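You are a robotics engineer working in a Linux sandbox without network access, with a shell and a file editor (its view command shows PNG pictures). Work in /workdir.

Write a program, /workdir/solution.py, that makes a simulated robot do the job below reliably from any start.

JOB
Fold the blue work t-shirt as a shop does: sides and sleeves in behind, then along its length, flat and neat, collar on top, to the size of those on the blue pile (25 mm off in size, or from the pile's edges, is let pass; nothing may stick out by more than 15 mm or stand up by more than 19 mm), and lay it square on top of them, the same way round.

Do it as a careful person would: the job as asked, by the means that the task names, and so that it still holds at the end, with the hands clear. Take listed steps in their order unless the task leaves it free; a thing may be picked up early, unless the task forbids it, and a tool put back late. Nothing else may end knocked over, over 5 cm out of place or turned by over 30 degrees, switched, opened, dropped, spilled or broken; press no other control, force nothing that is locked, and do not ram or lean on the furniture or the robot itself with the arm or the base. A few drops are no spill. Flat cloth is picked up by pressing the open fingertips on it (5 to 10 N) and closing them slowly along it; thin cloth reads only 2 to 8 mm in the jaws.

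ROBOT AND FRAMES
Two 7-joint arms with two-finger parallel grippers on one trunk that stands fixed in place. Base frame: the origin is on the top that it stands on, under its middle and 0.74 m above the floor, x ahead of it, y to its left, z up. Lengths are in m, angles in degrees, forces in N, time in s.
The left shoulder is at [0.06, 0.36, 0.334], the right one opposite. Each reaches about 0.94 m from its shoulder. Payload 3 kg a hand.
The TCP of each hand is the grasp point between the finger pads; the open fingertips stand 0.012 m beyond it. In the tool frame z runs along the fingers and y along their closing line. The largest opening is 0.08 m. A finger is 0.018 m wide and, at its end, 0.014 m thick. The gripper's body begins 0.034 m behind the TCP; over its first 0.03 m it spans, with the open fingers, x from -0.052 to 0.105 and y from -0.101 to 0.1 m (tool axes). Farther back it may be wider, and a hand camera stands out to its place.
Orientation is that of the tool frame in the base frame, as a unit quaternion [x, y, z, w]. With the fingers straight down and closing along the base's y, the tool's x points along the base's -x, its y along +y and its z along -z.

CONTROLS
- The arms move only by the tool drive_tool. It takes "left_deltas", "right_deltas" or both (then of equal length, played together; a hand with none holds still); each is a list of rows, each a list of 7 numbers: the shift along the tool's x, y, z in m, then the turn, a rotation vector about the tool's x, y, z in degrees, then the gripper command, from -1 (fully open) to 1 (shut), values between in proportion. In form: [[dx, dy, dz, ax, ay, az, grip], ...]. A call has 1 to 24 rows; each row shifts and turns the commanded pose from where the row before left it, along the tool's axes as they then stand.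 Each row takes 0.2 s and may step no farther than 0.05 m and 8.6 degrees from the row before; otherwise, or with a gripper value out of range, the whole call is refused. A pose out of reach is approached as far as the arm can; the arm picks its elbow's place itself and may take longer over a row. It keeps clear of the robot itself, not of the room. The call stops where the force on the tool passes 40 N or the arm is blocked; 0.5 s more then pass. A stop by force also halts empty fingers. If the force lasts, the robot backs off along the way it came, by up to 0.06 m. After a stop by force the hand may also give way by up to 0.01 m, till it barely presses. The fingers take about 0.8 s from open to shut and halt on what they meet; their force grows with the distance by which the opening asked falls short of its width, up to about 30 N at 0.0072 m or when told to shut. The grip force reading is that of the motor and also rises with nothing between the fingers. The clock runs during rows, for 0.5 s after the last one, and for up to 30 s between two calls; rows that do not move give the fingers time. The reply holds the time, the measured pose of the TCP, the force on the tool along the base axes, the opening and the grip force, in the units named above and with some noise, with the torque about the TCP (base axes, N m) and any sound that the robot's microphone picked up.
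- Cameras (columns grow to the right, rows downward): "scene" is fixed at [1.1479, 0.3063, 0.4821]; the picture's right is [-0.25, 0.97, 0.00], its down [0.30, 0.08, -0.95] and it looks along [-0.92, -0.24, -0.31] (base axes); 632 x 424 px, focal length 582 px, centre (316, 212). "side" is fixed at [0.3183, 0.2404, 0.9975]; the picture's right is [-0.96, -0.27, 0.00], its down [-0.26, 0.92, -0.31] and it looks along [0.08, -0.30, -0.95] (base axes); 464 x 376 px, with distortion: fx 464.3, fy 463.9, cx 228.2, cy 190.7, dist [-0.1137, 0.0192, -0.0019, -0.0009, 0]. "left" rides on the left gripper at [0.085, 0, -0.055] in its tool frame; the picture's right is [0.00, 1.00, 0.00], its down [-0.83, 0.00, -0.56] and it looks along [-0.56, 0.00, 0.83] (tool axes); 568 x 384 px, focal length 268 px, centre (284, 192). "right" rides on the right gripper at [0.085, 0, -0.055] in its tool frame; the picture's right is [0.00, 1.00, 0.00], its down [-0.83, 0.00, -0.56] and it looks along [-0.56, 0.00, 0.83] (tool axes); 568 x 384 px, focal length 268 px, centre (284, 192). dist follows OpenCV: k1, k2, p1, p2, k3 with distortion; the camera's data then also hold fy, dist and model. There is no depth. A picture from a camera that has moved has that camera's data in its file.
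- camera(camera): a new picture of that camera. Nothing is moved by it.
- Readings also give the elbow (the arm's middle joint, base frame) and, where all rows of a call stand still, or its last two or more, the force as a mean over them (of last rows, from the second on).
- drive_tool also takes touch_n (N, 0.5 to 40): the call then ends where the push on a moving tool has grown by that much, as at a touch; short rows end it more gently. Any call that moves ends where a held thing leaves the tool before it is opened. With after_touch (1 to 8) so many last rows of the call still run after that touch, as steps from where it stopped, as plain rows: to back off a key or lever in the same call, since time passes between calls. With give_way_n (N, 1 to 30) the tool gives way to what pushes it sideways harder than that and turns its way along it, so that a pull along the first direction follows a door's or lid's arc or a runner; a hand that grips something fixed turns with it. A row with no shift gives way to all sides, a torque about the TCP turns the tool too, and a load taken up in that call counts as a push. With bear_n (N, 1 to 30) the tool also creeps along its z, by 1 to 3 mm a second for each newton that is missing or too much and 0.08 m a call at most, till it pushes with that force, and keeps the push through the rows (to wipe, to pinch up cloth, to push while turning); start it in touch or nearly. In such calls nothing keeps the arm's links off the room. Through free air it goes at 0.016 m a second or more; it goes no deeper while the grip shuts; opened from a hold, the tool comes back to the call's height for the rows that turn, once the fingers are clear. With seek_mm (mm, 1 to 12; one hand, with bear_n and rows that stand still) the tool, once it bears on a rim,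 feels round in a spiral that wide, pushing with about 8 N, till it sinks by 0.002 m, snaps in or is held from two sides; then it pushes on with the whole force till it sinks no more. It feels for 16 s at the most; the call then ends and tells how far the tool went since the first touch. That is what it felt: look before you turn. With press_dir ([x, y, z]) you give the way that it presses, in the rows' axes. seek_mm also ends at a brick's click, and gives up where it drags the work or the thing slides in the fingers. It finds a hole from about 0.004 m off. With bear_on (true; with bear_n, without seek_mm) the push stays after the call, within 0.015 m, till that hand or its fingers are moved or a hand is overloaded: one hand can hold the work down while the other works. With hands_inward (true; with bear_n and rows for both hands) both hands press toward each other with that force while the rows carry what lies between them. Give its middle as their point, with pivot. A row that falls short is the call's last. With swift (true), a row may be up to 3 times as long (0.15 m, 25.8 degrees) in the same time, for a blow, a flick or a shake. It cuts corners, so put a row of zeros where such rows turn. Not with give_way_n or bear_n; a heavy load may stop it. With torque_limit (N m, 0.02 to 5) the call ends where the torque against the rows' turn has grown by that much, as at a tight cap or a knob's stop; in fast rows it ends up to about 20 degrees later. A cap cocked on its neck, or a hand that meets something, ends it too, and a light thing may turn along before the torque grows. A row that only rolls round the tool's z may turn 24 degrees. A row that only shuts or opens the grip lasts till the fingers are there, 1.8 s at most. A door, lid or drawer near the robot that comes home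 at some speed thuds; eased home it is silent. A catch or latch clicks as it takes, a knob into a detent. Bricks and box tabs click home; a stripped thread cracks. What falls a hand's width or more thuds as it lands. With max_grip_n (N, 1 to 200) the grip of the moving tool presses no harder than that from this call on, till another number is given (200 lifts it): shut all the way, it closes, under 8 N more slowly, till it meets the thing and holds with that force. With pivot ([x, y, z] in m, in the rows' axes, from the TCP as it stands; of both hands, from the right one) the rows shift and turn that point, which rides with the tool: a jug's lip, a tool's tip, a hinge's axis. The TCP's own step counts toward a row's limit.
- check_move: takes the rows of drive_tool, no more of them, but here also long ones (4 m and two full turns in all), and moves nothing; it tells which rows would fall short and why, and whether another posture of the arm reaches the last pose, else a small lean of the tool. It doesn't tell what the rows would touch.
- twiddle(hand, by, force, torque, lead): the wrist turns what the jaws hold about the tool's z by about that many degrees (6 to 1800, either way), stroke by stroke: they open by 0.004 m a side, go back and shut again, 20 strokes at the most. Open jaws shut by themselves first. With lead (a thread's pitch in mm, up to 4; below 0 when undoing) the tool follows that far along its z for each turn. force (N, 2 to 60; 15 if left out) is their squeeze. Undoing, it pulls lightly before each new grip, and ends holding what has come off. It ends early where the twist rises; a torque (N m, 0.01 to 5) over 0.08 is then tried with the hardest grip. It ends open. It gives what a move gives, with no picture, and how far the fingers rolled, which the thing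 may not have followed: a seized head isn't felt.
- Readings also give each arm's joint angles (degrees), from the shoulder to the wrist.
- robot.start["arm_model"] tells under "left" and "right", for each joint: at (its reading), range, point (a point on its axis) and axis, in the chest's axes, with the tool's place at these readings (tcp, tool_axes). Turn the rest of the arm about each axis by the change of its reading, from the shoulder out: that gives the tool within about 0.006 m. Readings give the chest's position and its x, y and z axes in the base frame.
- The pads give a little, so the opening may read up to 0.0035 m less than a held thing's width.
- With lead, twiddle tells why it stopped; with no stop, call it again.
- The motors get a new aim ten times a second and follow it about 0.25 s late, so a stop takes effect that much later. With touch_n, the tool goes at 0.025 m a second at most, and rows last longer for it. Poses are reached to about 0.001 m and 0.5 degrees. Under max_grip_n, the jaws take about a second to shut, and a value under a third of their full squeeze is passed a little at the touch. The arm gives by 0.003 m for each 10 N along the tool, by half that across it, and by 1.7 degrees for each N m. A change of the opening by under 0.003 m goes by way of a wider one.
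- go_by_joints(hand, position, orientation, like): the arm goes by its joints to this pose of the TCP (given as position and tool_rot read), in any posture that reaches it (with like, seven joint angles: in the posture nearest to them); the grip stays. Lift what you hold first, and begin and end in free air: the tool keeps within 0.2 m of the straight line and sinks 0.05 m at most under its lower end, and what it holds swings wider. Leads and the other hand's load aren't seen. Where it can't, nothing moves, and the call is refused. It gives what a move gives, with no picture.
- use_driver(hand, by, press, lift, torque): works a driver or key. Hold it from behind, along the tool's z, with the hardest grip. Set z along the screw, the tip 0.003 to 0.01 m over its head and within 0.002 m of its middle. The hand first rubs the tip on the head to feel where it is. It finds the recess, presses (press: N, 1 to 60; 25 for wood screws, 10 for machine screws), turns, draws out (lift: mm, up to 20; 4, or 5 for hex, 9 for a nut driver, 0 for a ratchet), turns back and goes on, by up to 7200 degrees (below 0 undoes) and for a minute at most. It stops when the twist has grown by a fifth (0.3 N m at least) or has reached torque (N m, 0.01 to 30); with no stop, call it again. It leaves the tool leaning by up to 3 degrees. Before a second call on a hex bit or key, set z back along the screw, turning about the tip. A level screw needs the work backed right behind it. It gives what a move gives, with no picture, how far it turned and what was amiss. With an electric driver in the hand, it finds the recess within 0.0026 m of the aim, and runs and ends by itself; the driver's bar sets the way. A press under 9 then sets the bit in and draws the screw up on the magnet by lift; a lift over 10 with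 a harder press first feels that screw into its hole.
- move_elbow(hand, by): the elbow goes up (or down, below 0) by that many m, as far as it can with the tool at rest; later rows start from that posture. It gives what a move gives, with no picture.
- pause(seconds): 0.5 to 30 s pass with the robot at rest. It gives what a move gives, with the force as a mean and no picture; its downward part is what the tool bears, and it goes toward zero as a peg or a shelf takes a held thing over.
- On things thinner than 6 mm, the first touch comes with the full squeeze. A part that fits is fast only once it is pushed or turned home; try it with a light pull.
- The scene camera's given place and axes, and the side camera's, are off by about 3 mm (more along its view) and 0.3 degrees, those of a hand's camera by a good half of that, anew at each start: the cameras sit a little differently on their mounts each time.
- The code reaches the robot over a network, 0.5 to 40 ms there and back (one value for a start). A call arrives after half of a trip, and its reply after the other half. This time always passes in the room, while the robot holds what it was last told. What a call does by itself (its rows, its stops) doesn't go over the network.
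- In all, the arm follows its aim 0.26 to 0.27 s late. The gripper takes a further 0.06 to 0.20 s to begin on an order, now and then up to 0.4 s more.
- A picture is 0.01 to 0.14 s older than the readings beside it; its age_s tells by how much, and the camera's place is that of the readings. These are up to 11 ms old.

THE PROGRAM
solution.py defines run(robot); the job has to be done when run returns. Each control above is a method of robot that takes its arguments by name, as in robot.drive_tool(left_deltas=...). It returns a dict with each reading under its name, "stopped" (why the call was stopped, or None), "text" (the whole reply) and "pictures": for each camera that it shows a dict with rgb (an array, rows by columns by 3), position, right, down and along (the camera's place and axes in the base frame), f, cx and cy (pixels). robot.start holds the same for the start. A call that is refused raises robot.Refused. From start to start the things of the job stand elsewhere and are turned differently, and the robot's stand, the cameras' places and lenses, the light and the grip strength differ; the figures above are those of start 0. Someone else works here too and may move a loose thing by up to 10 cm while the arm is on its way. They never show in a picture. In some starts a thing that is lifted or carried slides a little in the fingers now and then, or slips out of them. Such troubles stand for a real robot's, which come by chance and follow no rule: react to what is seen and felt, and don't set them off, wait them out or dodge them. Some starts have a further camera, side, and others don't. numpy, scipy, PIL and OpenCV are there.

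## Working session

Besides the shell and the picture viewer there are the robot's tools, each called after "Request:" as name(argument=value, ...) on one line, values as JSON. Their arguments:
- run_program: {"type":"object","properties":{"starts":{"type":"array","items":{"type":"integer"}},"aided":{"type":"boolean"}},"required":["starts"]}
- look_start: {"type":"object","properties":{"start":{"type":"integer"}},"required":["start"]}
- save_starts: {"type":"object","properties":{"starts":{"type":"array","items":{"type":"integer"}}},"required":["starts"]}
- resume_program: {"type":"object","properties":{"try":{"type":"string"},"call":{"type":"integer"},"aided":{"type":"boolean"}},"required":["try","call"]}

Start 0 reads:
time_s: 0.0
left_position: [0.4139, 0.3869, 0.3534]
left_tool_rot: [0.0, 1.0, 0.0, 0.0]
left_contact_force: [0.1, -0.4, -0.2]
left_wrist_torque: [-0.01, -0.01, -0.02]
left_width: 0.0801
left_grip_force: 0.0
left_joint angles: [-3.7, -35.8, -0.6, 149.4, -0.4, 66.4, -4.1]
left_elbow: [-0.0584, 0.3519, 0.6389]
right_position: [0.6753, -0.035, 0.2981]
right_tool_rot: [0.0, 1.0, 0.0, 0.0]
right_contact_force: [0.6, 0.6, -0.3]
right_wrist_torque: [0.0, 0.03, 0.02]
right_width: 0.0799
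right_grip_force: 0.1
right_joint angles: [24.3, 28.1, 4.5, 84.2, -2.3, 67.8, 29.1]
right_elbow: [0.2568, -0.2584, 0.575]
chest position: [0.0001, -0.0, 0.3339]
chest axes: [[1.0, -0.0002, 0.0], [0.0002, 1.0, 0.0], [0.0, 0.0, 1.0]]
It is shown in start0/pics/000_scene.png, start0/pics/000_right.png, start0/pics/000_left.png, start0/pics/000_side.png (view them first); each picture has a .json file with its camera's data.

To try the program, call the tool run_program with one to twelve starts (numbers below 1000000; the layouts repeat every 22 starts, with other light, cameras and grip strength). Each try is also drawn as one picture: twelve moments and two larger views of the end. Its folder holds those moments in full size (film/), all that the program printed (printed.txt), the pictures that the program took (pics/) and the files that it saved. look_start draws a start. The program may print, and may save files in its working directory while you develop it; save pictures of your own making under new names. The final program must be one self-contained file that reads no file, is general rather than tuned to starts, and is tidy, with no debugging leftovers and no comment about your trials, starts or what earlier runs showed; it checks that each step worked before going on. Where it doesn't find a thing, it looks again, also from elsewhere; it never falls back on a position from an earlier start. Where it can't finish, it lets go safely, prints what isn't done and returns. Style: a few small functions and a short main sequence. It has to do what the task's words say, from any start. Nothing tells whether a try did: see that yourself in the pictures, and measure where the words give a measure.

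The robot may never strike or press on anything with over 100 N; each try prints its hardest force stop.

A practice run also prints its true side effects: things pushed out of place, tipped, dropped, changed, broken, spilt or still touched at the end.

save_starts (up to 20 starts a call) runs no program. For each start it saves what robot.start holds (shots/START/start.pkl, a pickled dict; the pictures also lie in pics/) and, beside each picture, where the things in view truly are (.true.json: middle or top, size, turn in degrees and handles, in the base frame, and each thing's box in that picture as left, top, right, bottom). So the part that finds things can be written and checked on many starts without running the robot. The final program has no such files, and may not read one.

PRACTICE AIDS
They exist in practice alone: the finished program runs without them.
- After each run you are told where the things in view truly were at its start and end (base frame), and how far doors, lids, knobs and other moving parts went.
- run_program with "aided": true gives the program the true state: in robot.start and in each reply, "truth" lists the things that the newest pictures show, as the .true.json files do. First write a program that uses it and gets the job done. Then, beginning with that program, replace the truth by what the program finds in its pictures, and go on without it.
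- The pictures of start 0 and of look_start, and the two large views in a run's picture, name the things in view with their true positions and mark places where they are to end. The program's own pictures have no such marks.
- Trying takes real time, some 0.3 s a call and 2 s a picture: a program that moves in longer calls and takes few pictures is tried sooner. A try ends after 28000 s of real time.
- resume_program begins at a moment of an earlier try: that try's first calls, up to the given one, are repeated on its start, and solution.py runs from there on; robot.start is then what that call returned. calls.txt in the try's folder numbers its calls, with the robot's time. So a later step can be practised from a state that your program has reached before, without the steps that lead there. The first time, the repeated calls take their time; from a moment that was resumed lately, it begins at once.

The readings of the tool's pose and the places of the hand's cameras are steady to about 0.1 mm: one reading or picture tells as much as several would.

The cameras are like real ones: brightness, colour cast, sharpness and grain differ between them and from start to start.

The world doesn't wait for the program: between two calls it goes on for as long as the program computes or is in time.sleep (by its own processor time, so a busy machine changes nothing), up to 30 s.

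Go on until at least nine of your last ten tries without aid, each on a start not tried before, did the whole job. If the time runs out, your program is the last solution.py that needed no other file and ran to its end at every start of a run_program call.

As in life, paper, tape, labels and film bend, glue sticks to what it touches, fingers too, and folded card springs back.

```bash
cd /workdir; ls -laR . | head -50; cat start0/pics/*.json; nproc; python3 -V
```

```text
.:
total 16
drwxr-xr-x  4 agent agent 4096 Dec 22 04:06 .
drwxr-xr-x 22 root  root  4096 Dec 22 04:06 ..
drwxr-xr-x  2 agent agent 4096 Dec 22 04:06 pics
drwxr-xr-x  3 agent agent 4096 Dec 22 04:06 start0

./pics:
total 8
drwxr-xr-x 2 agent agent 4096 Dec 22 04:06 .
drwxr-xr-x 4 agent agent 4096 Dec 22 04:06 ..

./start0:
total 12
drwxr-xr-x 3 agent agent 4096 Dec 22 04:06 .
drwxr-xr-x 4 agent agent 4096 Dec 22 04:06 ..
drwxr-xr-x 2 agent agent 4096 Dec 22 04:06 pics

./start0/pics:
total 1036
drwxr-xr-x 2 agent agent   4096 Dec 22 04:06 .
drwxr-xr-x 3 agent agent   4096 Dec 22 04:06 ..
-rw-r--r-- 1 agent agent    195 Jan  1  1970 000_left.json
-rw-r--r-- 1 agent agent 235156 Jan  1  1970 000_left.png
-rw-r--r-- 1 agent agent    190 Jan  1  1970 000_right.json
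-rw-r--r-- 1 agent agent 216123 Jan  1  1970 000_right.png
-rw-r--r-- 1 agent agent    197 Jan  1  1970 000_scene.json
-rw-r--r-- 1 agent agent 353129 Jan  1  1970 000_scene.png
-rw-r--r-- 1 agent agent    279 Jan  1  1970 000_side.json
-rw-r--r-- 1 agent agent 224373 Jan  1  1970 000_side.png
{"position": [0.3286, 0.3865, 0.4089], "right": [-0.0005, 1.0, 0.0005], "down": [0.8267, 0.0002, 0.5627], "along": [0.5627, 0.0007, -0.8267], "f": 268.1, "cx": 284.0, "cy": 192.0, "age_s": 0.094}{"position": [0.5906, -0.0361, 0.3532], "right": [-0.0004, 1.0, 0.0007], "down": [0.8264, -0.0, 0.563], "along": [0.563, 0.0007, -0.8264], "f": 268.1, "cx": 284.0, "cy": 192.0, "age_s": 0.1}{"position": [1.1479, 0.3063, 0.4821], "right": [-0.2478, 0.9688, 0.0], "down": [0.3022, 0.0773, -0.9501], "along": [-0.9205, -0.2355, -0.3119], "f": 582.5, "cx": 316.0, "cy": 212.0, "age_s": 0.09}{"position": [0.3183, 0.2404, 0.9975], "right": [-0.9629, -0.2698, 0.0], "down": [-0.2565, 0.9156, -0.3097], "along": [0.0836, -0.2982, -0.9508], "f": 464.3, "cx": 228.2, "cy": 190.7, "fy": 463.9, "dist": [-0.1137, 0.0192, -0.0019, -0.0009, 0], "model": "radial", "age_s": 0.104}2
Python 3.13.15
```

View /workdir/start0/pics/000_scene.png

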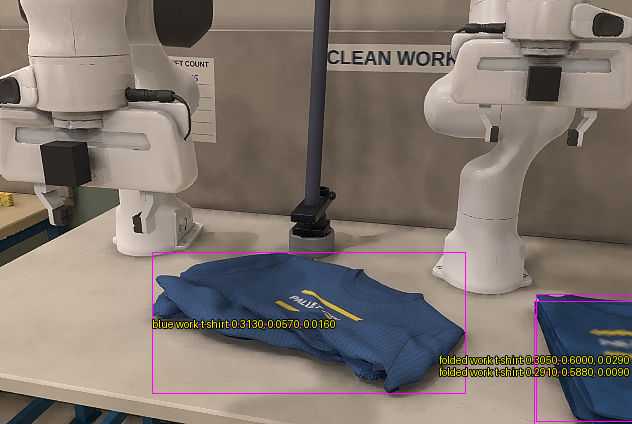

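View /workdir/start0/pics/000_right.png

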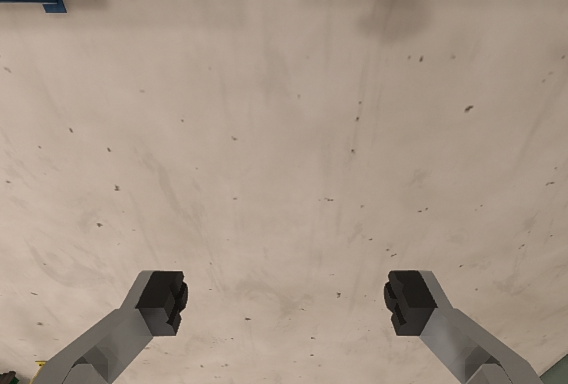

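View /workdir/start0/pics/000_left.png

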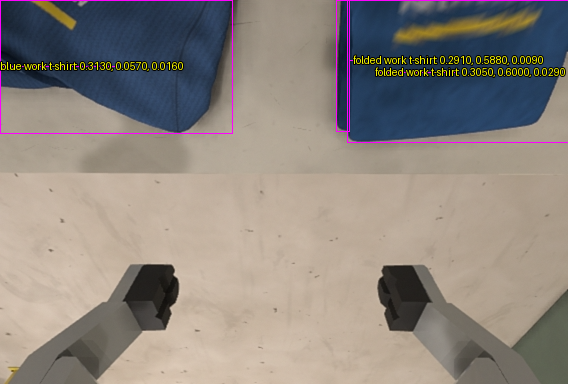

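View /workdir/start0/pics/000_side.png

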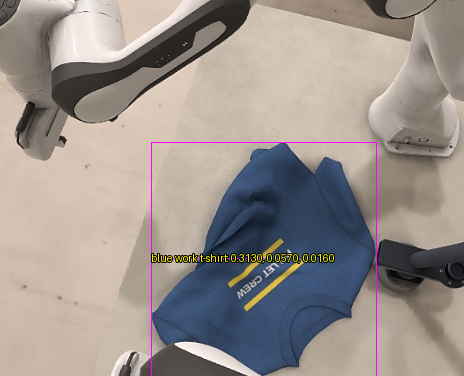

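Request:
save_starts(starts=[0,1,2,3,4,5,6,7,8,9,10,11,12,13,14,15,16,17,18,19])

```text
shots/0: start.pkl, pics/000_scene.true.json, pics/000_right.true.json, pics/000_left.true.json, pics/000_side.true.json
shots/1: start.pkl, pics/000_scene.true.json, pics/000_right.true.json, pics/000_left.true.json, pics/000_side.true.json
shots/2: start.pkl, pics/000_scene.true.json, pics/000_right.true.json, pics/000_left.true.json, pics/000_side.true.json
shots/3: start.pkl, pics/000_scene.true.json, pics/000_right.true.json, pics/000_left.true.json, pics/000_side.true.json
shots/4: start.pkl, pics/000_scene.true.json, pics/000_right.true.json, pics/000_left.true.json, pics/000_side.true.json
shots/5: start.pkl, pics/000_scene.true.json, pics/000_right.true.json, pics/000_left.true.json, pics/000_side.true.json
shots/6: start.pkl, pics/000_scene.true.json, pics/000_right.true.json, pics/000_left.true.json, pics/000_side.true.json
shots/7: start.pkl, pics/000_scene.true.json, pics/000_right.true.json, pics/000_left.true.json, pics/000_side.true.json
shots/8: start.pkl, pics/000_scene.true.json, pics/000_right.true.json, pics/000_left.true.json, pics/000_side.true.json
shots/9: start.pkl, pics/000_scene.true.json, pics/000_right.true.json, pics/000_left.true.json, pics/000_side.true.json
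shots/10: start.pkl, pics/000_scene.true.json, pics/000_right.true.json, pics/000_left.true.json, pics/000_side.true.json
shots/11: start.pkl, pics/000_scene.true.json, pics/000_right.true.json, pics/000_left.true.json, pics/000_side.true.json
shots/12: start.pkl, pics/000_scene.true.json, pics/000_right.true.json, pics/000_left.true.json, pics/000_side.true.json
shots/13: start.pkl, pics/000_scene.true.json, pics/000_right.true.json, pics/000_left.true.json, pics/000_side.true.json
shots/14: start.pkl, pics/000_scene.true.json, pics/000_right.true.json, pics/000_left.true.json, pics/000_side.true.json
shots/15: start.pkl, pics/000_scene.true.json, pics/000_right.true.json, pics/000_left.true.json, pics/000_side.true.json
shots/16: start.pkl, pics/000_scene.true.json, pics/000_right.true.json, pics/000_left.true.json, pics/000_side.true.json
shots/17: start.pkl, pics/000_scene.true.json, pics/000_right.true.json, pics/000_left.true.json, pics/000_side.true.json
shots/18: start.pkl, pics/000_scene.true.json, pics/000_right.true.json, pics/000_left.true.json, pics/000_side.true.json
shots/19: start.pkl, pics/000_scene.true.json, pics/000_right.true.json, pics/000_left.true.json, pics/000_side.true.json
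```

Request:
look_start(start=1)

```text
time_s: 0.0
left_position: [0.3808, 0.5643, 0.3225]
left_tool_rot: [0.0, 1.0, 0.0, 0.0]
left_contact_force: [-0.6, -0.7, 0.0]
left_wrist_torque: [0.02, 0.01, 0.0]
left_width: 0.0802
left_grip_force: 0.0
left_joint angles: [-33.9, -29.1, 1.3, 149.1, 0.7, 60.0, -33.1]
left_elbow: [-0.0052, 0.3097, 0.6515]
right_position: [0.6074, 0.0931, 0.2808]
right_tool_rot: [0.0, 1.0, 0.0, 0.0]
right_contact_force: [-0.1, -1.1, 0.5]
right_wrist_torque: [-0.02, 0.01, 0.01]
right_width: 0.08
right_grip_force: 0.0
right_joint angles: [35.8, 31.8, 5.0, 80.9, -2.8, 67.4, 41.1]
right_elbow: [0.2451, -0.218, 0.5595]
chest position: [-0.0001, 0.0, 0.3341]
chest axes: [[1.0, 0.0, 0.0], [0.0, 1.0, 0.0], [0.0, 0.0, 1.0]]
pictures: runs/002_start1/pics/000_scene.png, runs/002_start1/pics/000_right.png, runs/002_start1/pics/000_left.png, runs/002_start1/pics/000_side.png
```

Request:
save_starts(starts=[20,21,22,23,24,25,44,45])

```text
shots/20: start.pkl, pics/000_scene.true.json, pics/000_right.true.json, pics/000_left.true.json, pics/000_side.true.json
shots/21: start.pkl, pics/000_scene.true.json, pics/000_right.true.json, pics/000_left.true.json, pics/000_side.true.json
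shots/22: start.pkl, pics/000_scene.true.json, pics/000_right.true.json, pics/000_left.true.json, pics/000_side.true.json
shots/23: start.pkl, pics/000_scene.true.json, pics/000_right.true.json, pics/000_left.true.json, pics/000_side.true.json
shots/24: start.pkl, pics/000_scene.true.json, pics/000_right.true.json, pics/000_left.true.json, pics/000_side.true.json
shots/25: start.pkl, pics/000_scene.true.json, pics/000_right.true.json, pics/000_left.true.json, pics/000_side.true.json
shots/44: start.pkl, pics/000_scene.true.json, pics/000_right.true.json, pics/000_left.true.json, pics/000_side.true.json
shots/45: start.pkl, pics/000_scene.true.json, pics/000_right.true.json, pics/000_left.true.json, pics/000_side.true.json
```

```bash
cd /workdir; ls shots/0/pics; cat shots/0/pics/*.true.json; python3 -c "
import pickle
s=pickle.load(open('shots/0/start.pkl','rb'))
for k,v in s.items():
    if k=='pictures':
        for c,p in v.items(): print(c,{a:(b if a!='rgb' else b.shape) for a,b in p.items()})
    else: print(k,repr(v))
"; pip list 2>/dev/null; free -g; which gcc g++ cc
```

```text
000_left.json
000_left.png
000_left.true.json
000_right.json
000_right.png
000_right.true.json
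000_scene.json
000_scene.png
000_scene.true.json
000_side.json
000_side.png
000_side.true.json
{"time_s": 0.0, "things": [{"name": "blue work t-shirt", "centre": [0.313, 0.057, 0.016], "corners": [[0.481, 0.238, 0.016], [0.287, 0.332, 0.004], [0.063, -0.04, 0.002], [0.367, -0.182, 0.018]], "top_z": 0.058, "own_corners": [[0.307, -0.207, 0.002], [0.347, 0.244, 0.002], [0.387, 0.236, 0.029], [0.187, -0.102, 0.001]], "lies_open": 0.45, "neck": [0.14, 0.18, 0.002], "box": [0, 0, 232, 133]}, {"name": "folded work t-shirt", "centre": [0.305, 0.6, 0.029], "size": [0.286, 0.372, 0.02], "yaw": 96.0, "tilt": 0, "foot_top_z": [0.02, 0.039], "box": [347, 0, 568, 142]}, {"name": "folded work t-shirt", "centre": [0.291, 0.588, 0.009], "size": [0.286, 0.372, 0.02], "yaw": 94.0, "tilt": 0, "foot_top_z": [-0.004, 0.022], "box": [336, 0, 349, 131]}]}{"time_s": 0.0, "things": [{"name": "blue work t-shirt", "centre": [0.313, 0.057, 0.016], "corners": [[0.481, 0.238, 0.016], [0.287, 0.332, 0.004], [0.063, -0.04, 0.002], [0.367, -0.182, 0.018]], "top_z": 0.058, "own_corners": [[0.307, -0.207, 0.002], [0.347, 0.244, 0.002], [0.387, 0.236, 0.029], [0.187, -0.102, 0.001]], "lies_open": 0.45, "neck": [0.14, 0.18, 0.002]}, {"name": "folded work t-shirt", "centre": [0.305, 0.6, 0.029], "size": [0.286, 0.372, 0.02], "yaw": 96.0, "tilt": 0, "foot_top_z": [0.02, 0.039]}, {"name": "folded work t-shirt", "centre": [0.291, 0.588, 0.009], "size": [0.286, 0.372, 0.02], "yaw": 94.0, "tilt": 0, "foot_top_z": [-0.004, 0.022]}]}{"time_s": 0.0, "things": [{"name": "blue work t-shirt", "centre": [0.313, 0.057, 0.016], "corners": [[0.481, 0.238, 0.016], [0.287, 0.332, 0.004], [0.063, -0.04, 0.002], [0.367, -0.182, 0.018]], "top_z": 0.058, "own_corners": [[0.307, -0.207, 0.002], [0.347, 0.244, 0.002], [0.387, 0.236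, 0.029], [0.187, -0.102, 0.001]], "lies_open": 0.45, "neck": [0.14, 0.18, 0.002], "box": [152, 252, 465, 393]}, {"name": "folded work t-shirt", "centre": [0.305, 0.6, 0.029], "size": [0.286, 0.372, 0.02], "yaw": 96.0, "tilt": 0, "foot_top_z": [0.02, 0.039], "box": [536, 294, 632, 421]}, {"name": "folded work t-shirt", "centre": [0.291, 0.588, 0.009], "size": [0.286, 0.372, 0.02], "yaw": 94.0, "tilt": 0, "foot_top_z": [-0.004, 0.022], "box": [534, 301, 632, 424]}]}{"time_s": 0.0, "things": [{"name": "blue work t-shirt", "centre": [0.313, 0.057, 0.016], "corners": [[0.481, 0.238, 0.016], [0.287, 0.332, 0.004], [0.063, -0.04, 0.002], [0.367, -0.182, 0.018]], "top_z": 0.058, "own_corners": [[0.307, -0.207, 0.002], [0.347, 0.244, 0.002], [0.387, 0.236, 0.029], [0.187, -0.102, 0.001]], "lies_open": 0.45, "neck": [0.14, 0.18, 0.002], "box": [151, 142, 376, 376]}, {"name": "folded work t-shirt", "centre": [0.305, 0.6, 0.029], "size": [0.286, 0.372, 0.02], "yaw": 96.0, "tilt": 0, "foot_top_z": [0.02, 0.039]}, {"name": "folded work t-shirt", "centre": [0.291, 0.588, 0.009], "size": [0.286, 0.372, 0.02], "yaw": 94.0, "tilt": 0, "foot_top_z": [-0.004, 0.022]}]}stopped None
text 'time_s: 0.0\nleft_position: [0.4139, 0.3869, 0.3534]\nleft_tool_rot: [0.0, 1.0, 0.0, 0.0]\nleft_contact_force: [0.1, -0.4, -0.2]\nleft_wrist_torque: [-0.01, -0.01, -0.02]\nleft_width: 0.0801\nleft_grip_force: 0.0\nleft_joint angles: [-3.7, -35.8, -0.6, 149.4, -0.4, 66.4, -4.1]\nleft_elbow: [-0.0584, 0.3519, 0.6389]\nright_position: [0.6753, -0.035, 0.2981]\nright_tool_rot: [0.0, 1.0, 0.0, 0.0]\nright_contact_force: [0.6, 0.6, -0.3]\nright_wrist_torque: [0.0, 0.03, 0.02]\nright_width: 0.0799\nright_grip_force: 0.1\nright_joint angles: [24.3, 28.1, 4.5, 84.2, -2.3, 67.8, 29.1]\nright_elbow: [0.2568, -0.2584,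 0.575]\nchest position: [0.0001, -0.0, 0.3339]\nchest axes: [[1.0, -0.0002, 0.0], [0.0002, 1.0, 0.0], [0.0, 0.0, 1.0]]'
time_s 0.0
left_position [0.4139, 0.3869, 0.3534]
left_tool_rot [0.0, 1.0, 0.0, 0.0]
left_contact_force [0.1, -0.4, -0.2]
left_wrist_torque [-0.01, -0.01, -0.02]
left_width 0.0801
left_grip_force 0.0
left_joint angles [-3.7, -35.8, -0.6, 149.4, -0.4, 66.4, -4.1]
left_elbow [-0.0584, 0.3519, 0.6389]
right_position [0.6753, -0.035, 0.2981]
right_tool_rot [0.0, 1.0, 0.0, 0.0]
right_contact_force [0.6, 0.6, -0.3]
right_wrist_torque [0.0, 0.03, 0.02]
right_width 0.0799
right_grip_force 0.1
right_joint angles [24.3, 28.1, 4.5, 84.2, -2.3, 67.8, 29.1]
right_elbow [0.2568, -0.2584, 0.575]
chest position [0.0001, -0.0, 0.3339]
chest axes [[1.0, -0.0002, 0.0], [0.0002, 1.0, 0.0], [0.0, 0.0, 1.0]]
scene {'position': array([1.1479, 0.3063, 0.4821]), 'right': array([-0.2478,  0.9688,  0.    ]), 'down': array([ 0.3022,  0.0773, -0.9501]), 'along': array([-0.9205, -0.2355, -0.3119]), 'f': 582.5, 'cx': 316.0, 'cy': 212.0, 'age_s': 0.09, 'rgb': (424, 632, 3)}
right {'position': array([ 0.5906, -0.0361,  0.3532]), 'right': array([-4.e-04,  1.e+00,  7.e-04]), 'down': array([ 0.8264, -0.    ,  0.563 ]), 'along': array([ 5.630e-01,  7.000e-04, -8.264e-01]), 'f': 268.1, 'cx': 284.0, 'cy': 192.0, 'age_s': 0.1, 'rgb': (384, 568, 3)}
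left {'position': array([0.3286, 0.3865, 0.4089]), 'right': array([-5.e-04,  1.e+00,  5.e-04]), 'down': array([8.267e-01, 2.000e-04, 5.627e-01]), 'along': array([ 5.627e-01,  7.000e-04, -8.267e-01]), 'f': 268.1, 'cx': 284.0, 'cy': 192.0, 'age_s': 0.094, 'rgb': (384, 568, 3)}
side {'position': array([0.3183, 0.2404, 0.9975]), 'right': array([-0.9629, -0.2698,  0.    ]), 'down': array([-0.2565,  0.9156, -0.3097]), 'along': array([ 0.0836, -0.2982, -0.9508]), 'f': 464.3, 'cx': 228.2, 'cy': 190.7, 'fy': 463.9, 'dist': array([-0.1137,  0.0192, -0.0019, -0.0009,  0.    ]), 'model': 'radial', 'age_s': 0.104, 'rgb': (376, 464, 3)}
arm_model {'left': {'at': [-3.73, -35.78, -0.57, 149.4, -0.37, 66.38, -4.07], 'range': [[-164.0, 164.0], [-99.0, 99.0], [-164.0, 164.0], [6.0, 174.0], [-164.0, 164.0], [-33.0, 179.0], [-209.0, 119.0]], 'point': [[0.06, 0.36, 0.0], [0.06, 0.36, 0.0], [-0.1244, 0.348, 0.2564], [-0.0577, 0.3531, 0.3046], [0.3262, 0.3809, 0.2263], [0.3262, 0.3809, 0.2263], [0.414, 0.3871, 0.1193]], 'axis': [[0.0, 0.0, -1.0], [-0.0651, 0.9979, 0.0], [0.5835, 0.0381, -0.8112], [-0.0732, 0.9973, -0.0058], [-0.9139, -0.0648, 0.4007], [-0.0707, 0.9975, 0.0], [0.0, 0.0, 1.0]], 'slides': [False, False, False, False, False, False, False], 'tcp': [0.414, 0.3871, 0.0193], 'tool_axes': [[-1.0, 0.0003, 0.0], [0.0003, 1.0, 0.0], [0.0, 0.0, -1.0]]}, 'right': {'at': [24.32, 28.09, 4.47, 84.22, -2.27, 67.76, 29.14], 'range': [[-164.0, 164.0], [-99.0, 99.0], [-164.0, 164.0], [6.0, 174.0], [-164.0, 164.0], [-33.0, 179.0], [-209.0, 119.0]], 'point': [[0.06, -0.36, 0.0], [0.06, -0.36, 0.0], [0.1956, -0.2987, 0.2788], [0.2591, -0.263, 0.2401], [0.5984, -0.0777, 0.1712], [0.5984, -0.0777, 0.1712], [0.6753, -0.0348, 0.0643]], 'axis': [[0.0, 0.0, 1.0], [-0.4118, 0.9113, 0.0], [0.4291, 0.1939, 0.8822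], [-0.4732, 0.8802, 0.0367], [0.8087, 0.4506, -0.3781], [-0.4867, 0.8736, 0.0], [0.0003, 0.0002, -1.0]], 'slides': [False, False, False, False, False, False, False], 'tcp': [0.6754, -0.0348, -0.0357], 'tool_axes': [[-1.0, 0.0003, -0.0003], [0.0003, 1.0, 0.0002], [0.0003, 0.0002, -1.0]]}}
               total        used        free      shared  buff/cache   available
Mem:               3           0           3           0           0           3
Swap:              0           0           0which: no gcc in (/usr/local/sbin:/usr/local/bin:/usr/sbin:/usr/bin:/sbin:/bin)
which: no g++ in (/usr/local/sbin:/usr/local/bin:/usr/sbin:/usr/bin:/sbin:/bin)
which: no cc in (/usr/local/sbin:/usr/local/bin:/usr/sbin:/usr/bin:/sbin:/bin)
```

```bash
cd /workdir; cat > sheet0.py <<'E'
import pickle,json,glob,numpy as np,cv2
ids=list(range(26))+[44,45]
for i in ids:
    s=pickle.load(open(f'shots/{i}/start.pkl','rb'))
    t=json.load(open(f'shots/{i}/pics/000_scene.true.json'))['things']
    print(i,list(s['pictures']), np.round(s['pictures']['scene']['position'],2), s['left_position'],s['right_position'], s['chest position'], np.round(s['arm_model']['left']['point'][0],3))
    for a in t:
        print('    ',{k:v for k,v in a.items() if k not in('box','corners','tilt')})
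for cam in ['scene','side']:
  for pg in range(3):
    ims=[]
    for i in ids[pg*9:pg*9+9]:
        s=pickle.load(open(f'shots/{i}/start.pkl','rb'))
        im=s['pictures'][cam]['rgb'][...,::-1].copy() if cam in s['pictures'] else np.zeros((424,632,3),np.uint8)
        im=cv2.resize(im,(632,424) if cam=='scene' else (464,376)); cv2.putText(im,str(i),(10,30),0,1,(0,0,255),2); ims.append(im)
    cv2.imwrite(f'pics/{cam}{pg}.png',np.vstack([np.hstack(ims[r*3:r*3+3]) for r in range(3)]))
E
python3 sheet0.py; python3 -c "
import numpy,scipy,cv2;print(numpy.__version__,scipy.__version__,cv2.__version__)
import pkgutil;print([m.name for m in pkgutil.iter_modules() if 'site-packages' in str(m.module_finder)])"
```

```text
0 ['scene', 'right', 'left', 'side'] [1.15 0.31 0.48] [0.4139, 0.3869, 0.3534] [0.6753, -0.035, 0.2981] [0.0001, -0.0, 0.3339] [0.06 0.36 0.  ]
     {'name': 'blue work t-shirt', 'centre': [0.313, 0.057, 0.016], 'top_z': 0.058, 'own_corners': [[0.307, -0.207, 0.002], [0.347, 0.244, 0.002], [0.387, 0.236, 0.029], [0.187, -0.102, 0.001]], 'lies_open': 0.45, 'neck': [0.14, 0.18, 0.002]}
     {'name': 'folded work t-shirt', 'centre': [0.305, 0.6, 0.029], 'size': [0.286, 0.372, 0.02], 'yaw': 96.0, 'foot_top_z': [0.02, 0.039]}
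     {'name': 'folded work t-shirt', 'centre': [0.291, 0.588, 0.009], 'size': [0.286, 0.372, 0.02], 'yaw': 94.0, 'foot_top_z': [-0.004, 0.022]}
1 ['scene', 'right', 'left', 'side'] [1.37 0.75 0.59] [0.3808, 0.5643, 0.3225] [0.6074, 0.0931, 0.2808] [-0.0001, 0.0, 0.3341] [0.06 0.36 0.  ]
     {'name': 'blue work t-shirt', 'centre': [0.343, 0.13, 0.016], 'top_z': 0.058, 'own_corners': [[0.287, -0.128, 0.002], [0.412, 0.307, 0.002], [0.45, 0.292, 0.029], [0.19, -0.001, 0.001]], 'lies_open': 0.45, 'neck': [0.197, 0.284, 0.002]}
     {'name': 'folded work t-shirt', 'centre': [0.267, 0.69, 0.029], 'size': [0.286, 0.372, 0.02], 'yaw': 104.0, 'foot_top_z': [0.02, 0.039]}
     {'name': 'folded work t-shirt', 'centre': [0.255, 0.679, 0.009], 'size': [0.286, 0.372, 0.02], 'yaw': 101.0, 'foot_top_z': [-0.004, 0.022]}
2 ['scene', 'right', 'left', 'side'] [1.39 0.37 0.5 ] [0.4428, 0.5052, 0.3413] [0.4851, -0.0043, 0.331] [-0.0002, 0.0001, 0.3341] [0.06 0.36 0.  ]
     {'name': 'blue work t-shirt', 'centre': [0.349, 0.15, 0.016], 'top_z': 0.058, 'own_corners': [[0.364, -0.114, 0.002], [0.367, 0.339, 0.002], [0.408, 0.335, 0.029], [0.237, -0.018, 0.001]], 'lies_open': 0.45, 'neck': [0.166, 0.258, 0.002]}
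     {'name': 'folded work t-shirt', 'centre': [0.201, 0.612, 0.029], 'size': [0.286, 0.372, 0.02], 'yaw': 91.0, 'foot_top_z': [0.02, 0.039]}
     {'name': 'folded work t-shirt', 'centre': [0.184, 0.607, 0.009], 'size': [0.286, 0.372, 0.02], 'yaw': 88.0, 'foot_top_z': [-0.004, 0.022]}
3 ['scene', 'right', 'left', 'side'] [0.99 0.65 0.41] [0.3389, 0.4718, 0.2661] [0.5728, 0.0755, 0.3027] [0.0001, -0.0, 0.3341] [0.06 0.36 0.  ]
     {'name': 'blue work t-shirt', 'centre': [0.351, 0.114, 0.016], 'top_z': 0.058, 'own_corners': [[0.356, -0.15, 0.002], [0.377, 0.302, 0.002], [0.417, 0.297, 0.029], [0.232, -0.05, 0.001]], 'lies_open': 0.45, 'neck': [0.173, 0.229, 0.002]}
     {'name': 'folded work t-shirt', 'centre': [0.234, 0.637, 0.029], 'size': [0.286, 0.372, 0.02], 'yaw': 100.0, 'foot_top_z': [0.02, 0.039]}
     {'name': 'folded work t-shirt', 'centre': [0.22, 0.622, 0.009], 'size': [0.286, 0.372, 0.02], 'yaw': 98.0, 'foot_top_z': [-0.004, 0.022]}
4 ['scene', 'right', 'left', 'side'] [ 0.41 -0.43  0.49] [0.3428, 0.4289, 0.3384] [0.5775, 0.1022, 0.317] [0.0, -0.0, 0.3341] [0.06 0.36 0.  ]
     {'name': 'blue work t-shirt', 'centre': [0.348, 0.133, 0.016], 'top_z': 0.058, 'own_corners': [[0.319, -0.129, 0.002], [0.399, 0.317, 0.002], [0.438, 0.306, 0.029], [0.209, -0.014, 0.001]], 'lies_open': 0.45, 'neck': [0.187, 0.271, 0.002]}
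     {'name': 'folded work t-shirt', 'centre': [0.314, 0.7, 0.029], 'size': [0.286, 0.372, 0.02], 'yaw': 82.0, 'foot_top_z': [0.02, 0.039]}
     {'name': 'folded work t-shirt', 'centre': [0.298, 0.701, 0.009], 'size': [0.286, 0.372, 0.02], 'yaw': 79.0, 'foot_top_z': [-0.004, 0.022]}
5 ['scene', 'right', 'left', 'side'] [0.84 0.75 0.32] [0.5561, 0.376, 0.3311] [0.5441, -0.113, 0.2999] [-0.0, 0.0001, 0.3341] [0.06 0.36 0.  ]
     {'name': 'blue work t-shirt', 'centre': [0.364, 0.05, 0.016], 'top_z': 0.058, 'own_corners': [[0.4, -0.212, 0.002], [0.367, 0.24, 0.002], [0.408, 0.239, 0.029], [0.265, -0.127, 0.001]], 'lies_open': 0.45, 'neck': [0.173, 0.144, 0.002]}
6 ['scene', 'right', 'left', 'side'] [1.06 0.05 0.33] [0.5455, 0.392, 0.259] [0.5294, -0.0211, 0.3026] [-0.0, 0.0, 0.3339] [0.06 0.36 0.  ]
     {'name': 'blue work t-shirt', 'centre': [0.4, 0.058, 0.016], 'top_z': 0.058, 'own_corners': [[0.431, -0.204, 0.002], [0.407, 0.248, 0.002], [0.447, 0.246, 0.029], [0.298, -0.117, 0.001]], 'lies_open': 0.45, 'neck': [0.211, 0.155, 0.002]}
     {'name': 'folded work t-shirt', 'centre': [0.306, 0.607, 0.029], 'size': [0.286, 0.372, 0.02], 'yaw': 96.0, 'foot_top_z': [0.02, 0.039]}
     {'name': 'folded work t-shirt', 'centre': [0.292, 0.595, 0.009], 'size': [0.286, 0.372, 0.02], 'yaw': 93.0, 'foot_top_z': [-0.004, 0.022]}
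7 ['scene', 'right', 'left', 'side'] [1.16 0.18 0.38] [0.4904, 0.3758, 0.2643] [0.6477, -0.0534, 0.272] [0.0001, -0.0, 0.334] [0.06 0.36 0.  ]
     {'name': 'blue work t-shirt', 'centre': [0.356, 0.062, 0.016], 'top_z': 0.058, 'own_corners': [[0.352, -0.202, 0.002], [0.388, 0.249, 0.002], [0.428, 0.242, 0.029], [0.231, -0.097, 0.001]], 'lies_open': 0.45, 'neck': [0.182, 0.184, 0.002]}
     {'name': 'folded work t-shirt', 'centre': [0.258, 0.623, 0.029], 'size': [0.286, 0.372, 0.02], 'yaw': 105.0, 'foot_top_z': [0.02, 0.039]}
     {'name': 'folded work t-shirt', 'centre': [0.246, 0.613, 0.009], 'size': [0.286, 0.372, 0.02], 'yaw': 102.0, 'foot_top_z': [-0.004, 0.022]}
8 ['scene', 'right', 'left', 'side'] [1.06 0.45 0.41] [0.3929, 0.4831, 0.3256] [0.554, 0.0805, 0.313] [0.0001, 0.0001, 0.3341] [0.06 0.36 0.  ]
     {'name': 'blue work t-shirt', 'centre': [0.357, 0.101, 0.016], 'top_z': 0.058, 'own_corners': [[0.377, -0.162, 0.002], [0.372, 0.29, 0.002], [0.412, 0.287, 0.029], [0.248, -0.069, 0.001]], 'lies_open': 0.45, 'neck': [0.172, 0.206, 0.002]}
     {'name': 'folded work t-shirt', 'centre': [0.289, 0.683, 0.029], 'size': [0.286, 0.372, 0.02], 'yaw': 87.0, 'foot_top_z': [0.02, 0.039]}
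     {'name': 'folded work t-shirt', 'centre': [0.273, 0.684, 0.009], 'size': [0.286, 0.372, 0.02], 'yaw': 84.0, 'foot_top_z': [-0.004, 0.022]}
9 ['scene', 'right', 'left', 'side'] [1.03 0.72 0.32] [0.4321, 0.5149, 0.2638] [0.6248, 0.0334, 0.2742] [0.0, 0.0001, 0.3341] [0.06 0.36 0.  ]
     {'name': 'blue work t-shirt', 'centre': [0.353, 0.101, 0.016], 'top_z': 0.058, 'own_corners': [[0.381, -0.161, 0.002], [0.362, 0.291, 0.002], [0.403, 0.289, 0.029], [0.248, -0.072, 0.001]], 'lies_open': 0.45, 'neck': [0.165, 0.201, 0.002]}
     {'name': 'folded work t-shirt', 'centre': [0.235, 0.641, 0.029], 'size': [0.286, 0.372, 0.02], 'yaw': 94.0, 'foot_top_z': [0.02, 0.039]}
     {'name': 'folded work t-shirt', 'centre': [0.22, 0.632, 0.009], 'size': [0.286, 0.372, 0.02], 'yaw': 92.0, 'foot_top_z': [-0.004, 0.022]}
10 ['scene', 'right', 'left', 'side'] [1.13 0.31 0.36] [0.4868, 0.4628, 0.2978] [0.5887, -0.0311, 0.2649] [0.0, 0.0001, 0.3339] [0.06 0.36 0.  ]
     {'name': 'blue work t-shirt', 'centre': [0.36, 0.021, 0.016], 'top_z': 0.058, 'own_corners': [[0.341, -0.243, 0.002], [0.402, 0.206, 0.002], [0.442, 0.196, 0.029], [0.227, -0.132, 0.001]], 'lies_open': 0.45, 'neck': [0.192, 0.151, 0.002]}
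     {'name': 'folded work t-shirt', 'centre': [0.257, 0.619, 0.029], 'size': [0.286, 0.372, 0.02], 'yaw': 89.0, 'foot_top_z': [0.02, 0.039]}
     {'name': 'folded work t-shirt', 'centre': [0.24, 0.617, 0.009], 'size': [0.286, 0.372, 0.02], 'yaw': 87.0, 'foot_top_z': [-0.004, 0.022]}
11 ['scene', 'right', 'left', 'side'] [1.06 0.12 0.37] [0.424, 0.5209, 0.3462] [0.4851, 0.0018, 0.3188] [-0.0001, 0.0001, 0.3339] [0.06 0.36 0.  ]
     {'name': 'blue work t-shirt', 'centre': [0.338, 0.137, 0.016], 'top_z': 0.058, 'own_corners': [[0.342, -0.127, 0.002], [0.364, 0.325, 0.002], [0.405, 0.319, 0.029], [0.219, -0.027, 0.001]], 'lies_open': 0.45, 'neck': [0.16, 0.253, 0.002]}
     {'name': 'folded work t-shirt', 'centre': [0.202, 0.625, 0.029], 'size': [0.286, 0.372, 0.02], 'yaw': 92.0, 'foot_top_z': [0.02, 0.039]}
     {'name': 'folded work t-shirt', 'centre': [0.185, 0.619, 0.009], 'size': [0.286, 0.372, 0.02], 'yaw': 89.0, 'foot_top_z': [-0.004, 0.022]}
12 ['scene', 'right', 'left', 'side'] [0.98 0.59 0.36] [0.5141, 0.4038, 0.2847] [0.5564, -0.0634, 0.2739] [-0.0001, 0.0001, 0.3339] [0.06 0.36 0.  ]
     {'name': 'blue work t-shirt', 'centre': [0.345, 0.059, 0.016], 'top_z': 0.058, 'own_corners': [[0.307, -0.203, 0.002], [0.401, 0.24, 0.002], [0.44, 0.228, 0.029], [0.201, -0.084, 0.001]], 'lies_open': 0.45, 'neck': [0.188, 0.202, 0.002]}
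     {'name': 'folded work t-shirt', 'centre': [0.337, 0.612, 0.029], 'size': [0.286, 0.372, 0.02], 'yaw': 88.0, 'foot_top_z': [0.02, 0.039]}
     {'name': 'folded work t-shirt', 'centre': [0.32, 0.611, 0.009], 'size': [0.286, 0.372, 0.02], 'yaw': 86.0, 'foot_top_z': [-0.004, 0.022]}
13 ['scene', 'right', 'left', 'side'] [1.02 0.56 0.33] [0.4728, 0.3965, 0.3051] [0.5706, -0.0878, 0.295] [0.0001, 0.0, 0.3341] [0.06 0.36 0.  ]
     {'name': 'blue work t-shirt', 'centre': [0.349, 0.088, 0.016], 'top_z': 0.058, 'own_corners': [[0.338, -0.176, 0.002], [0.386, 0.274, 0.002], [0.425, 0.266, 0.029], [0.22, -0.068, 0.001]], 'lies_open': 0.45, 'neck': [0.177, 0.214, 0.002]}
     {'name': 'folded work t-shirt', 'centre': [0.333, 0.617, 0.029], 'size': [0.286, 0.372, 0.02], 'yaw': 82.0, 'foot_top_z': [0.02, 0.039]}
     {'name': 'folded work t-shirt', 'centre': [0.317, 0.618, 0.009], 'size': [0.286, 0.372, 0.02], 'yaw': 79.0, 'foot_top_z': [-0.004, 0.022]}
14 ['scene', 'right', 'left', 'side'] [0.93 0.62 0.48] [0.4408, 0.5372, 0.2633] [0.4788, 0.0782, 0.2733] [-0.0001, 0.0001, 0.3339] [0.06 0.36 0.  ]
     {'name': 'blue work t-shirt', 'centre': [0.356, 0.118, 0.016], 'top_z': 0.058, 'own_corners': [[0.35, -0.146, 0.002], [0.39, 0.305, 0.002], [0.429, 0.297, 0.029], [0.23, -0.041, 0.001]], 'lies_open': 0.45, 'neck': [0.182, 0.241, 0.002]}
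     {'name': 'folded work t-shirt', 'centre': [0.303, 0.689, 0.029], 'size': [0.286, 0.372, 0.02], 'yaw': 97.0, 'foot_top_z': [0.02, 0.039]}
     {'name': 'folded work t-shirt', 'centre': [0.289, 0.676, 0.009], 'size': [0.286, 0.372, 0.02], 'yaw': 95.0, 'foot_top_z': [-0.004, 0.022]}
15 ['scene', 'right', 'left', 'side'] [ 0.32 -0.61  0.51] [0.5281, 0.4568, 0.2525] [0.6178, -0.1078, 0.3338] [-0.0, 0.0001, 0.3341] [0.06 0.36 0.  ]
     {'name': 'blue work t-shirt', 'centre': [0.366, 0.063, 0.016], 'top_z': 0.058, 'own_corners': [[0.366, -0.201, 0.002], [0.395, 0.251, 0.002], [0.435, 0.244, 0.029], [0.244, -0.098, 0.001]], 'lies_open': 0.45, 'neck': [0.19, 0.182, 0.002]}
     {'name': 'folded work t-shirt', 'centre': [0.226, 0.6, 0.029], 'size': [0.286, 0.372, 0.02], 'yaw': 83.0, 'foot_top_z': [0.02, 0.039]}
     {'name': 'folded work t-shirt', 'centre': [0.21, 0.602, 0.009], 'size': [0.286, 0.372, 0.02], 'yaw': 81.0, 'foot_top_z': [-0.004, 0.022]}
16 ['scene', 'right', 'left', 'side'] [ 0.73 -0.55  0.32] [0.4998, 0.3268, 0.2969] [0.5539, -0.0815, 0.351] [-0.0, 0.0, 0.3342] [0.06 0.36 0.  ]
     {'name': 'blue work t-shirt', 'centre': [0.346, 0.065, 0.016], 'top_z': 0.058, 'own_corners': [[0.407, -0.192, 0.002], [0.331, 0.254, 0.002], [0.372, 0.257, 0.029], [0.265, -0.12, 0.001]], 'lies_open': 0.45, 'neck': [0.147, 0.14, 0.002]}
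     {'name': 'folded work t-shirt', 'centre': [0.317, 0.622, 0.029], 'size': [0.286, 0.372, 0.02], 'yaw': 81.0, 'foot_top_z': [0.02, 0.039]}
     {'name': 'folded work t-shirt', 'centre': [0.301, 0.622, 0.009], 'size': [0.286, 0.372, 0.02], 'yaw': 78.0, 'foot_top_z': [-0.004, 0.022]}
17 ['scene', 'right', 'left', 'side'] [1.05 0.4  0.34] [0.479, 0.3213, 0.3177] [0.553, -0.088, 0.3396] [0.0002, -0.0, 0.334] [0.06 0.36 0.  ]
     {'name': 'blue work t-shirt', 'centre': [0.408, 0.102, 0.016], 'top_z': 0.058, 'own_corners': [[0.427, -0.162, 0.002], [0.424, 0.291, 0.002], [0.465, 0.287, 0.029], [0.298, -0.068, 0.001]], 'lies_open': 0.45, 'neck': [0.224, 0.208, 0.002]}
18 ['scene', 'right', 'left', 'side'] [1.45 0.16 0.62] [0.5074, 0.4401, 0.2659] [0.5925, -0.1158, 0.2545] [-0.0001, -0.0002, 0.3338] [0.06 0.36 0.  ]
     {'name': 'blue work t-shirt', 'centre': [0.363, 0.077, 0.016], 'top_z': 0.058, 'own_corners': [[0.437, -0.176, 0.002], [0.339, 0.266, 0.002], [0.38, 0.271, 0.029], [0.291, -0.112, 0.001]], 'lies_open': 0.45, 'neck': [0.161, 0.142, 0.002]}
     {'name': 'folded work t-shirt', 'centre': [0.257, 0.614, 0.029], 'size': [0.286, 0.372, 0.02], 'yaw': 102.0, 'foot_top_z': [0.02, 0.039]}
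     {'name': 'folded work t-shirt', 'centre': [0.244, 0.6, 0.009], 'size': [0.286, 0.372, 0.02], 'yaw': 99.0, 'foot_top_z': [-0.004, 0.022]}
19 ['scene', 'right', 'left', 'side'] [ 0.86 -0.5   0.35] [0.5392, 0.4007, 0.2547] [0.5739, -0.1291, 0.3444] [-0.0001, -0.0001, 0.3339] [0.06 0.36 0.  ]
     {'name': 'blue work t-shirt', 'centre': [0.347, 0.095, 0.016], 'top_z': 0.058, 'own_corners': [[0.388, -0.166, 0.002], [0.348, 0.285, 0.002], [0.389, 0.285, 0.029], [0.252, -0.083, 0.001]], 'lies_open': 0.45, 'neck': [0.155, 0.185, 0.002]}
     {'name': 'folded work t-shirt', 'centre': [0.3, 0.603, 0.029], 'size': [0.286, 0.372, 0.02], 'yaw': 79.0, 'foot_top_z': [0.02, 0.039]}
     {'name': 'folded work t-shirt', 'centre': [0.285, 0.601, 0.009], 'size': [0.286, 0.372, 0.02], 'yaw': 77.0, 'foot_top_z': [-0.004, 0.022]}
20 ['scene', 'right', 'left', 'side'] [ 1.13 -0.05  0.44] [0.4621, 0.3695, 0.3017] [0.6333, -0.1158, 0.2837] [0.0, -0.0, 0.3339] [0.06 0.36 0.  ]
     {'name': 'blue work t-shirt', 'centre': [0.349, 0.046, 0.016], 'top_z': 0.058, 'own_corners': [[0.321, -0.217, 0.002], [0.399, 0.229, 0.002], [0.438, 0.218, 0.029], [0.211, -0.102, 0.001]], 'lies_open': 0.45, 'neck': [0.187, 0.183, 0.002]}
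     {'name': 'folded work t-shirt', 'centre': [0.286, 0.622, 0.029], 'size': [0.286, 0.372, 0.02], 'yaw': 92.0, 'foot_top_z': [0.02, 0.039]}
     {'name': 'folded work t-shirt', 'centre': [0.269, 0.616, 0.009], 'size': [0.286, 0.372, 0.02], 'yaw': 89.0, 'foot_top_z': [-0.004, 0.022]}
21 ['scene', 'right', 'left', 'side'] [1.07 0.53 0.36] [0.4441, 0.5193, 0.3562] [0.5521, 0.0922, 0.3243] [0.0001, 0.0001, 0.3341] [0.06 0.36 0.  ]
     {'name': 'blue work t-shirt', 'centre': [0.377, 0.165, 0.016], 'top_z': 0.058, 'own_corners': [[0.432, -0.094, 0.002], [0.367, 0.354, 0.002], [0.407, 0.356, 0.029], [0.292, -0.019, 0.001]], 'lies_open': 0.45, 'neck': [0.18, 0.244, 0.002]}
     {'name': 'folded work t-shirt', 'centre': [0.287, 0.66, 0.029], 'size': [0.286, 0.372, 0.02], 'yaw': 83.0, 'foot_top_z': [0.02, 0.039]}
     {'name': 'folded work t-shirt', 'centre': [0.27, 0.661, 0.009], 'size': [0.286, 0.372, 0.02], 'yaw': 80.0, 'foot_top_z': [-0.004, 0.022]}
22 ['scene', 'right', 'left', 'side'] [1.13 0.48 0.34] [0.508, 0.4175, 0.2605] [0.6472, -0.1255, 0.2533] [0.0, -0.0002, 0.3341] [0.06 0.36 0.  ]
     {'name': 'blue work t-shirt', 'centre': [0.313, 0.057, 0.016], 'top_z': 0.058, 'own_corners': [[0.307, -0.207, 0.002], [0.347, 0.244, 0.002], [0.387, 0.236, 0.029], [0.187, -0.102, 0.001]], 'lies_open': 0.45, 'neck': [0.14, 0.18, 0.002]}
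     {'name': 'folded work t-shirt', 'centre': [0.305, 0.6, 0.029], 'size': [0.286, 0.372, 0.02], 'yaw': 96.0, 'foot_top_z': [0.02, 0.039]}
     {'name': 'folded work t-shirt', 'centre': [0.29, 0.588, 0.009], 'size': [0.286, 0.372, 0.02], 'yaw': 94.0, 'foot_top_z': [-0.004, 0.022]}
23 ['scene', 'right', 'left', 'side'] [ 0.7  -0.32  0.5 ] [0.4376, 0.5097, 0.3301] [0.5759, 0.0902, 0.311] [-0.0001, -0.0001, 0.334] [0.06 0.36 0.  ]
     {'name': 'blue work t-shirt', 'centre': [0.343, 0.13, 0.016], 'top_z': 0.058, 'own_corners': [[0.287, -0.128, 0.002], [0.412, 0.307, 0.002], [0.45, 0.292, 0.029], [0.19, -0.001, 0.001]], 'lies_open': 0.45, 'neck': [0.197, 0.284, 0.002]}
     {'name': 'folded work t-shirt', 'centre': [0.267, 0.69, 0.029], 'size': [0.286, 0.372, 0.02], 'yaw': 104.0, 'foot_top_z': [0.02, 0.039]}
     {'name': 'folded work t-shirt', 'centre': [0.255, 0.679, 0.009], 'size': [0.286, 0.372, 0.02], 'yaw': 101.0, 'foot_top_z': [-0.004, 0.022]}
24 ['scene', 'right', 'left', 'side'] [1.12 0.43 0.39] [0.436, 0.511, 0.3447] [0.5878, 0.0421, 0.3354] [0.0, 0.0002, 0.3339] [0.06 0.36 0.  ]
     {'name': 'blue work t-shirt', 'centre': [0.349, 0.15, 0.016], 'top_z': 0.058, 'own_corners': [[0.364, -0.114, 0.002], [0.367, 0.339, 0.002], [0.408, 0.335, 0.029], [0.237, -0.018, 0.001]], 'lies_open': 0.45, 'neck': [0.166, 0.258, 0.002]}
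     {'name': 'folded work t-shirt', 'centre': [0.201, 0.612, 0.029], 'size': [0.286, 0.372, 0.02], 'yaw': 91.0, 'foot_top_z': [0.02, 0.039]}
     {'name': 'folded work t-shirt', 'centre': [0.184, 0.607, 0.009], 'size': [0.286, 0.372, 0.02], 'yaw': 88.0, 'foot_top_z': [-0.004, 0.022]}
25 ['scene', 'right', 'left', 'side'] [0.84 0.85 0.47] [0.3978, 0.5062, 0.2567] [0.6146, 0.0004, 0.2497] [0.0001, -0.0001, 0.334] [0.06 0.36 0.  ]
     {'name': 'blue work t-shirt', 'centre': [0.351, 0.114, 0.016], 'top_z': 0.058, 'own_corners': [[0.356, -0.15, 0.002], [0.377, 0.302, 0.002], [0.417, 0.297, 0.029], [0.232, -0.05, 0.001]], 'lies_open': 0.45, 'neck': [0.173, 0.229, 0.002]}
     {'name': 'folded work t-shirt', 'centre': [0.234, 0.637, 0.029], 'size': [0.286, 0.372, 0.02], 'yaw': 100.0, 'foot_top_z': [0.02, 0.039]}
     {'name': 'folded work t-shirt', 'centre': [0.22, 0.622, 0.009], 'size': [0.286, 0.372, 0.02], 'yaw': 98.0, 'foot_top_z': [-0.004, 0.022]}
44 ['scene', 'right', 'left', 'side'] [1.19 0.05 0.42] [0.501, 0.3942, 0.2893] [0.658, -0.1183, 0.31] [0.0001, -0.0001, 0.3339] [0.06 0.36 0.  ]
     {'name': 'blue work t-shirt', 'centre': [0.313, 0.057, 0.016], 'top_z': 0.058, 'own_corners': [[0.307, -0.207, 0.002], [0.347, 0.244, 0.002], [0.387, 0.236, 0.029], [0.187, -0.102, 0.001]], 'lies_open': 0.45, 'neck': [0.14, 0.18, 0.002]}
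     {'name': 'folded work t-shirt', 'centre': [0.305, 0.6, 0.029], 'size': [0.286, 0.372, 0.02], 'yaw': 96.0, 'foot_top_z': [0.02, 0.039]}
     {'name': 'folded work t-shirt', 'centre': [0.29, 0.588, 0.009], 'size': [0.286, 0.372, 0.02], 'yaw': 94.0, 'foot_top_z': [-0.004, 0.022]}
45 ['scene', 'right', 'left', 'side'] [1.01 0.59 0.3 ] [0.3661, 0.5611, 0.3449] [0.4824, 0.0524, 0.2515] [0.0001, -0.0001, 0.3341] [0.06 0.36 0.  ]
     {'name': 'blue work t-shirt', 'centre': [0.343, 0.13, 0.016], 'top_z': 0.058, 'own_corners': [[0.287, -0.128, 0.002], [0.412, 0.307, 0.002], [0.45, 0.292, 0.029], [0.19, -0.001, 0.001]], 'lies_open': 0.45, 'neck': [0.197, 0.284, 0.002]}
     {'name': 'folded work t-shirt', 'centre': [0.267, 0.69, 0.029], 'size': [0.286, 0.372, 0.02], 'yaw': 104.0, 'foot_top_z': [0.02, 0.039]}
     {'name': 'folded work t-shirt', 'centre': [0.255, 0.679, 0.009], 'size': [0.286, 0.372, 0.02], 'yaw': 101.0, 'foot_top_z': [-0.004, 0.022]}
2.3.5 1.16.1 4.12.0
['OpenGL', 'PIL', 'absl', 'etils', 'fsspec', 'glfw', 'importlib_resources', 'mujoco', 'numpy', 'scipy', 'typing_extensions', 'zipp']
```

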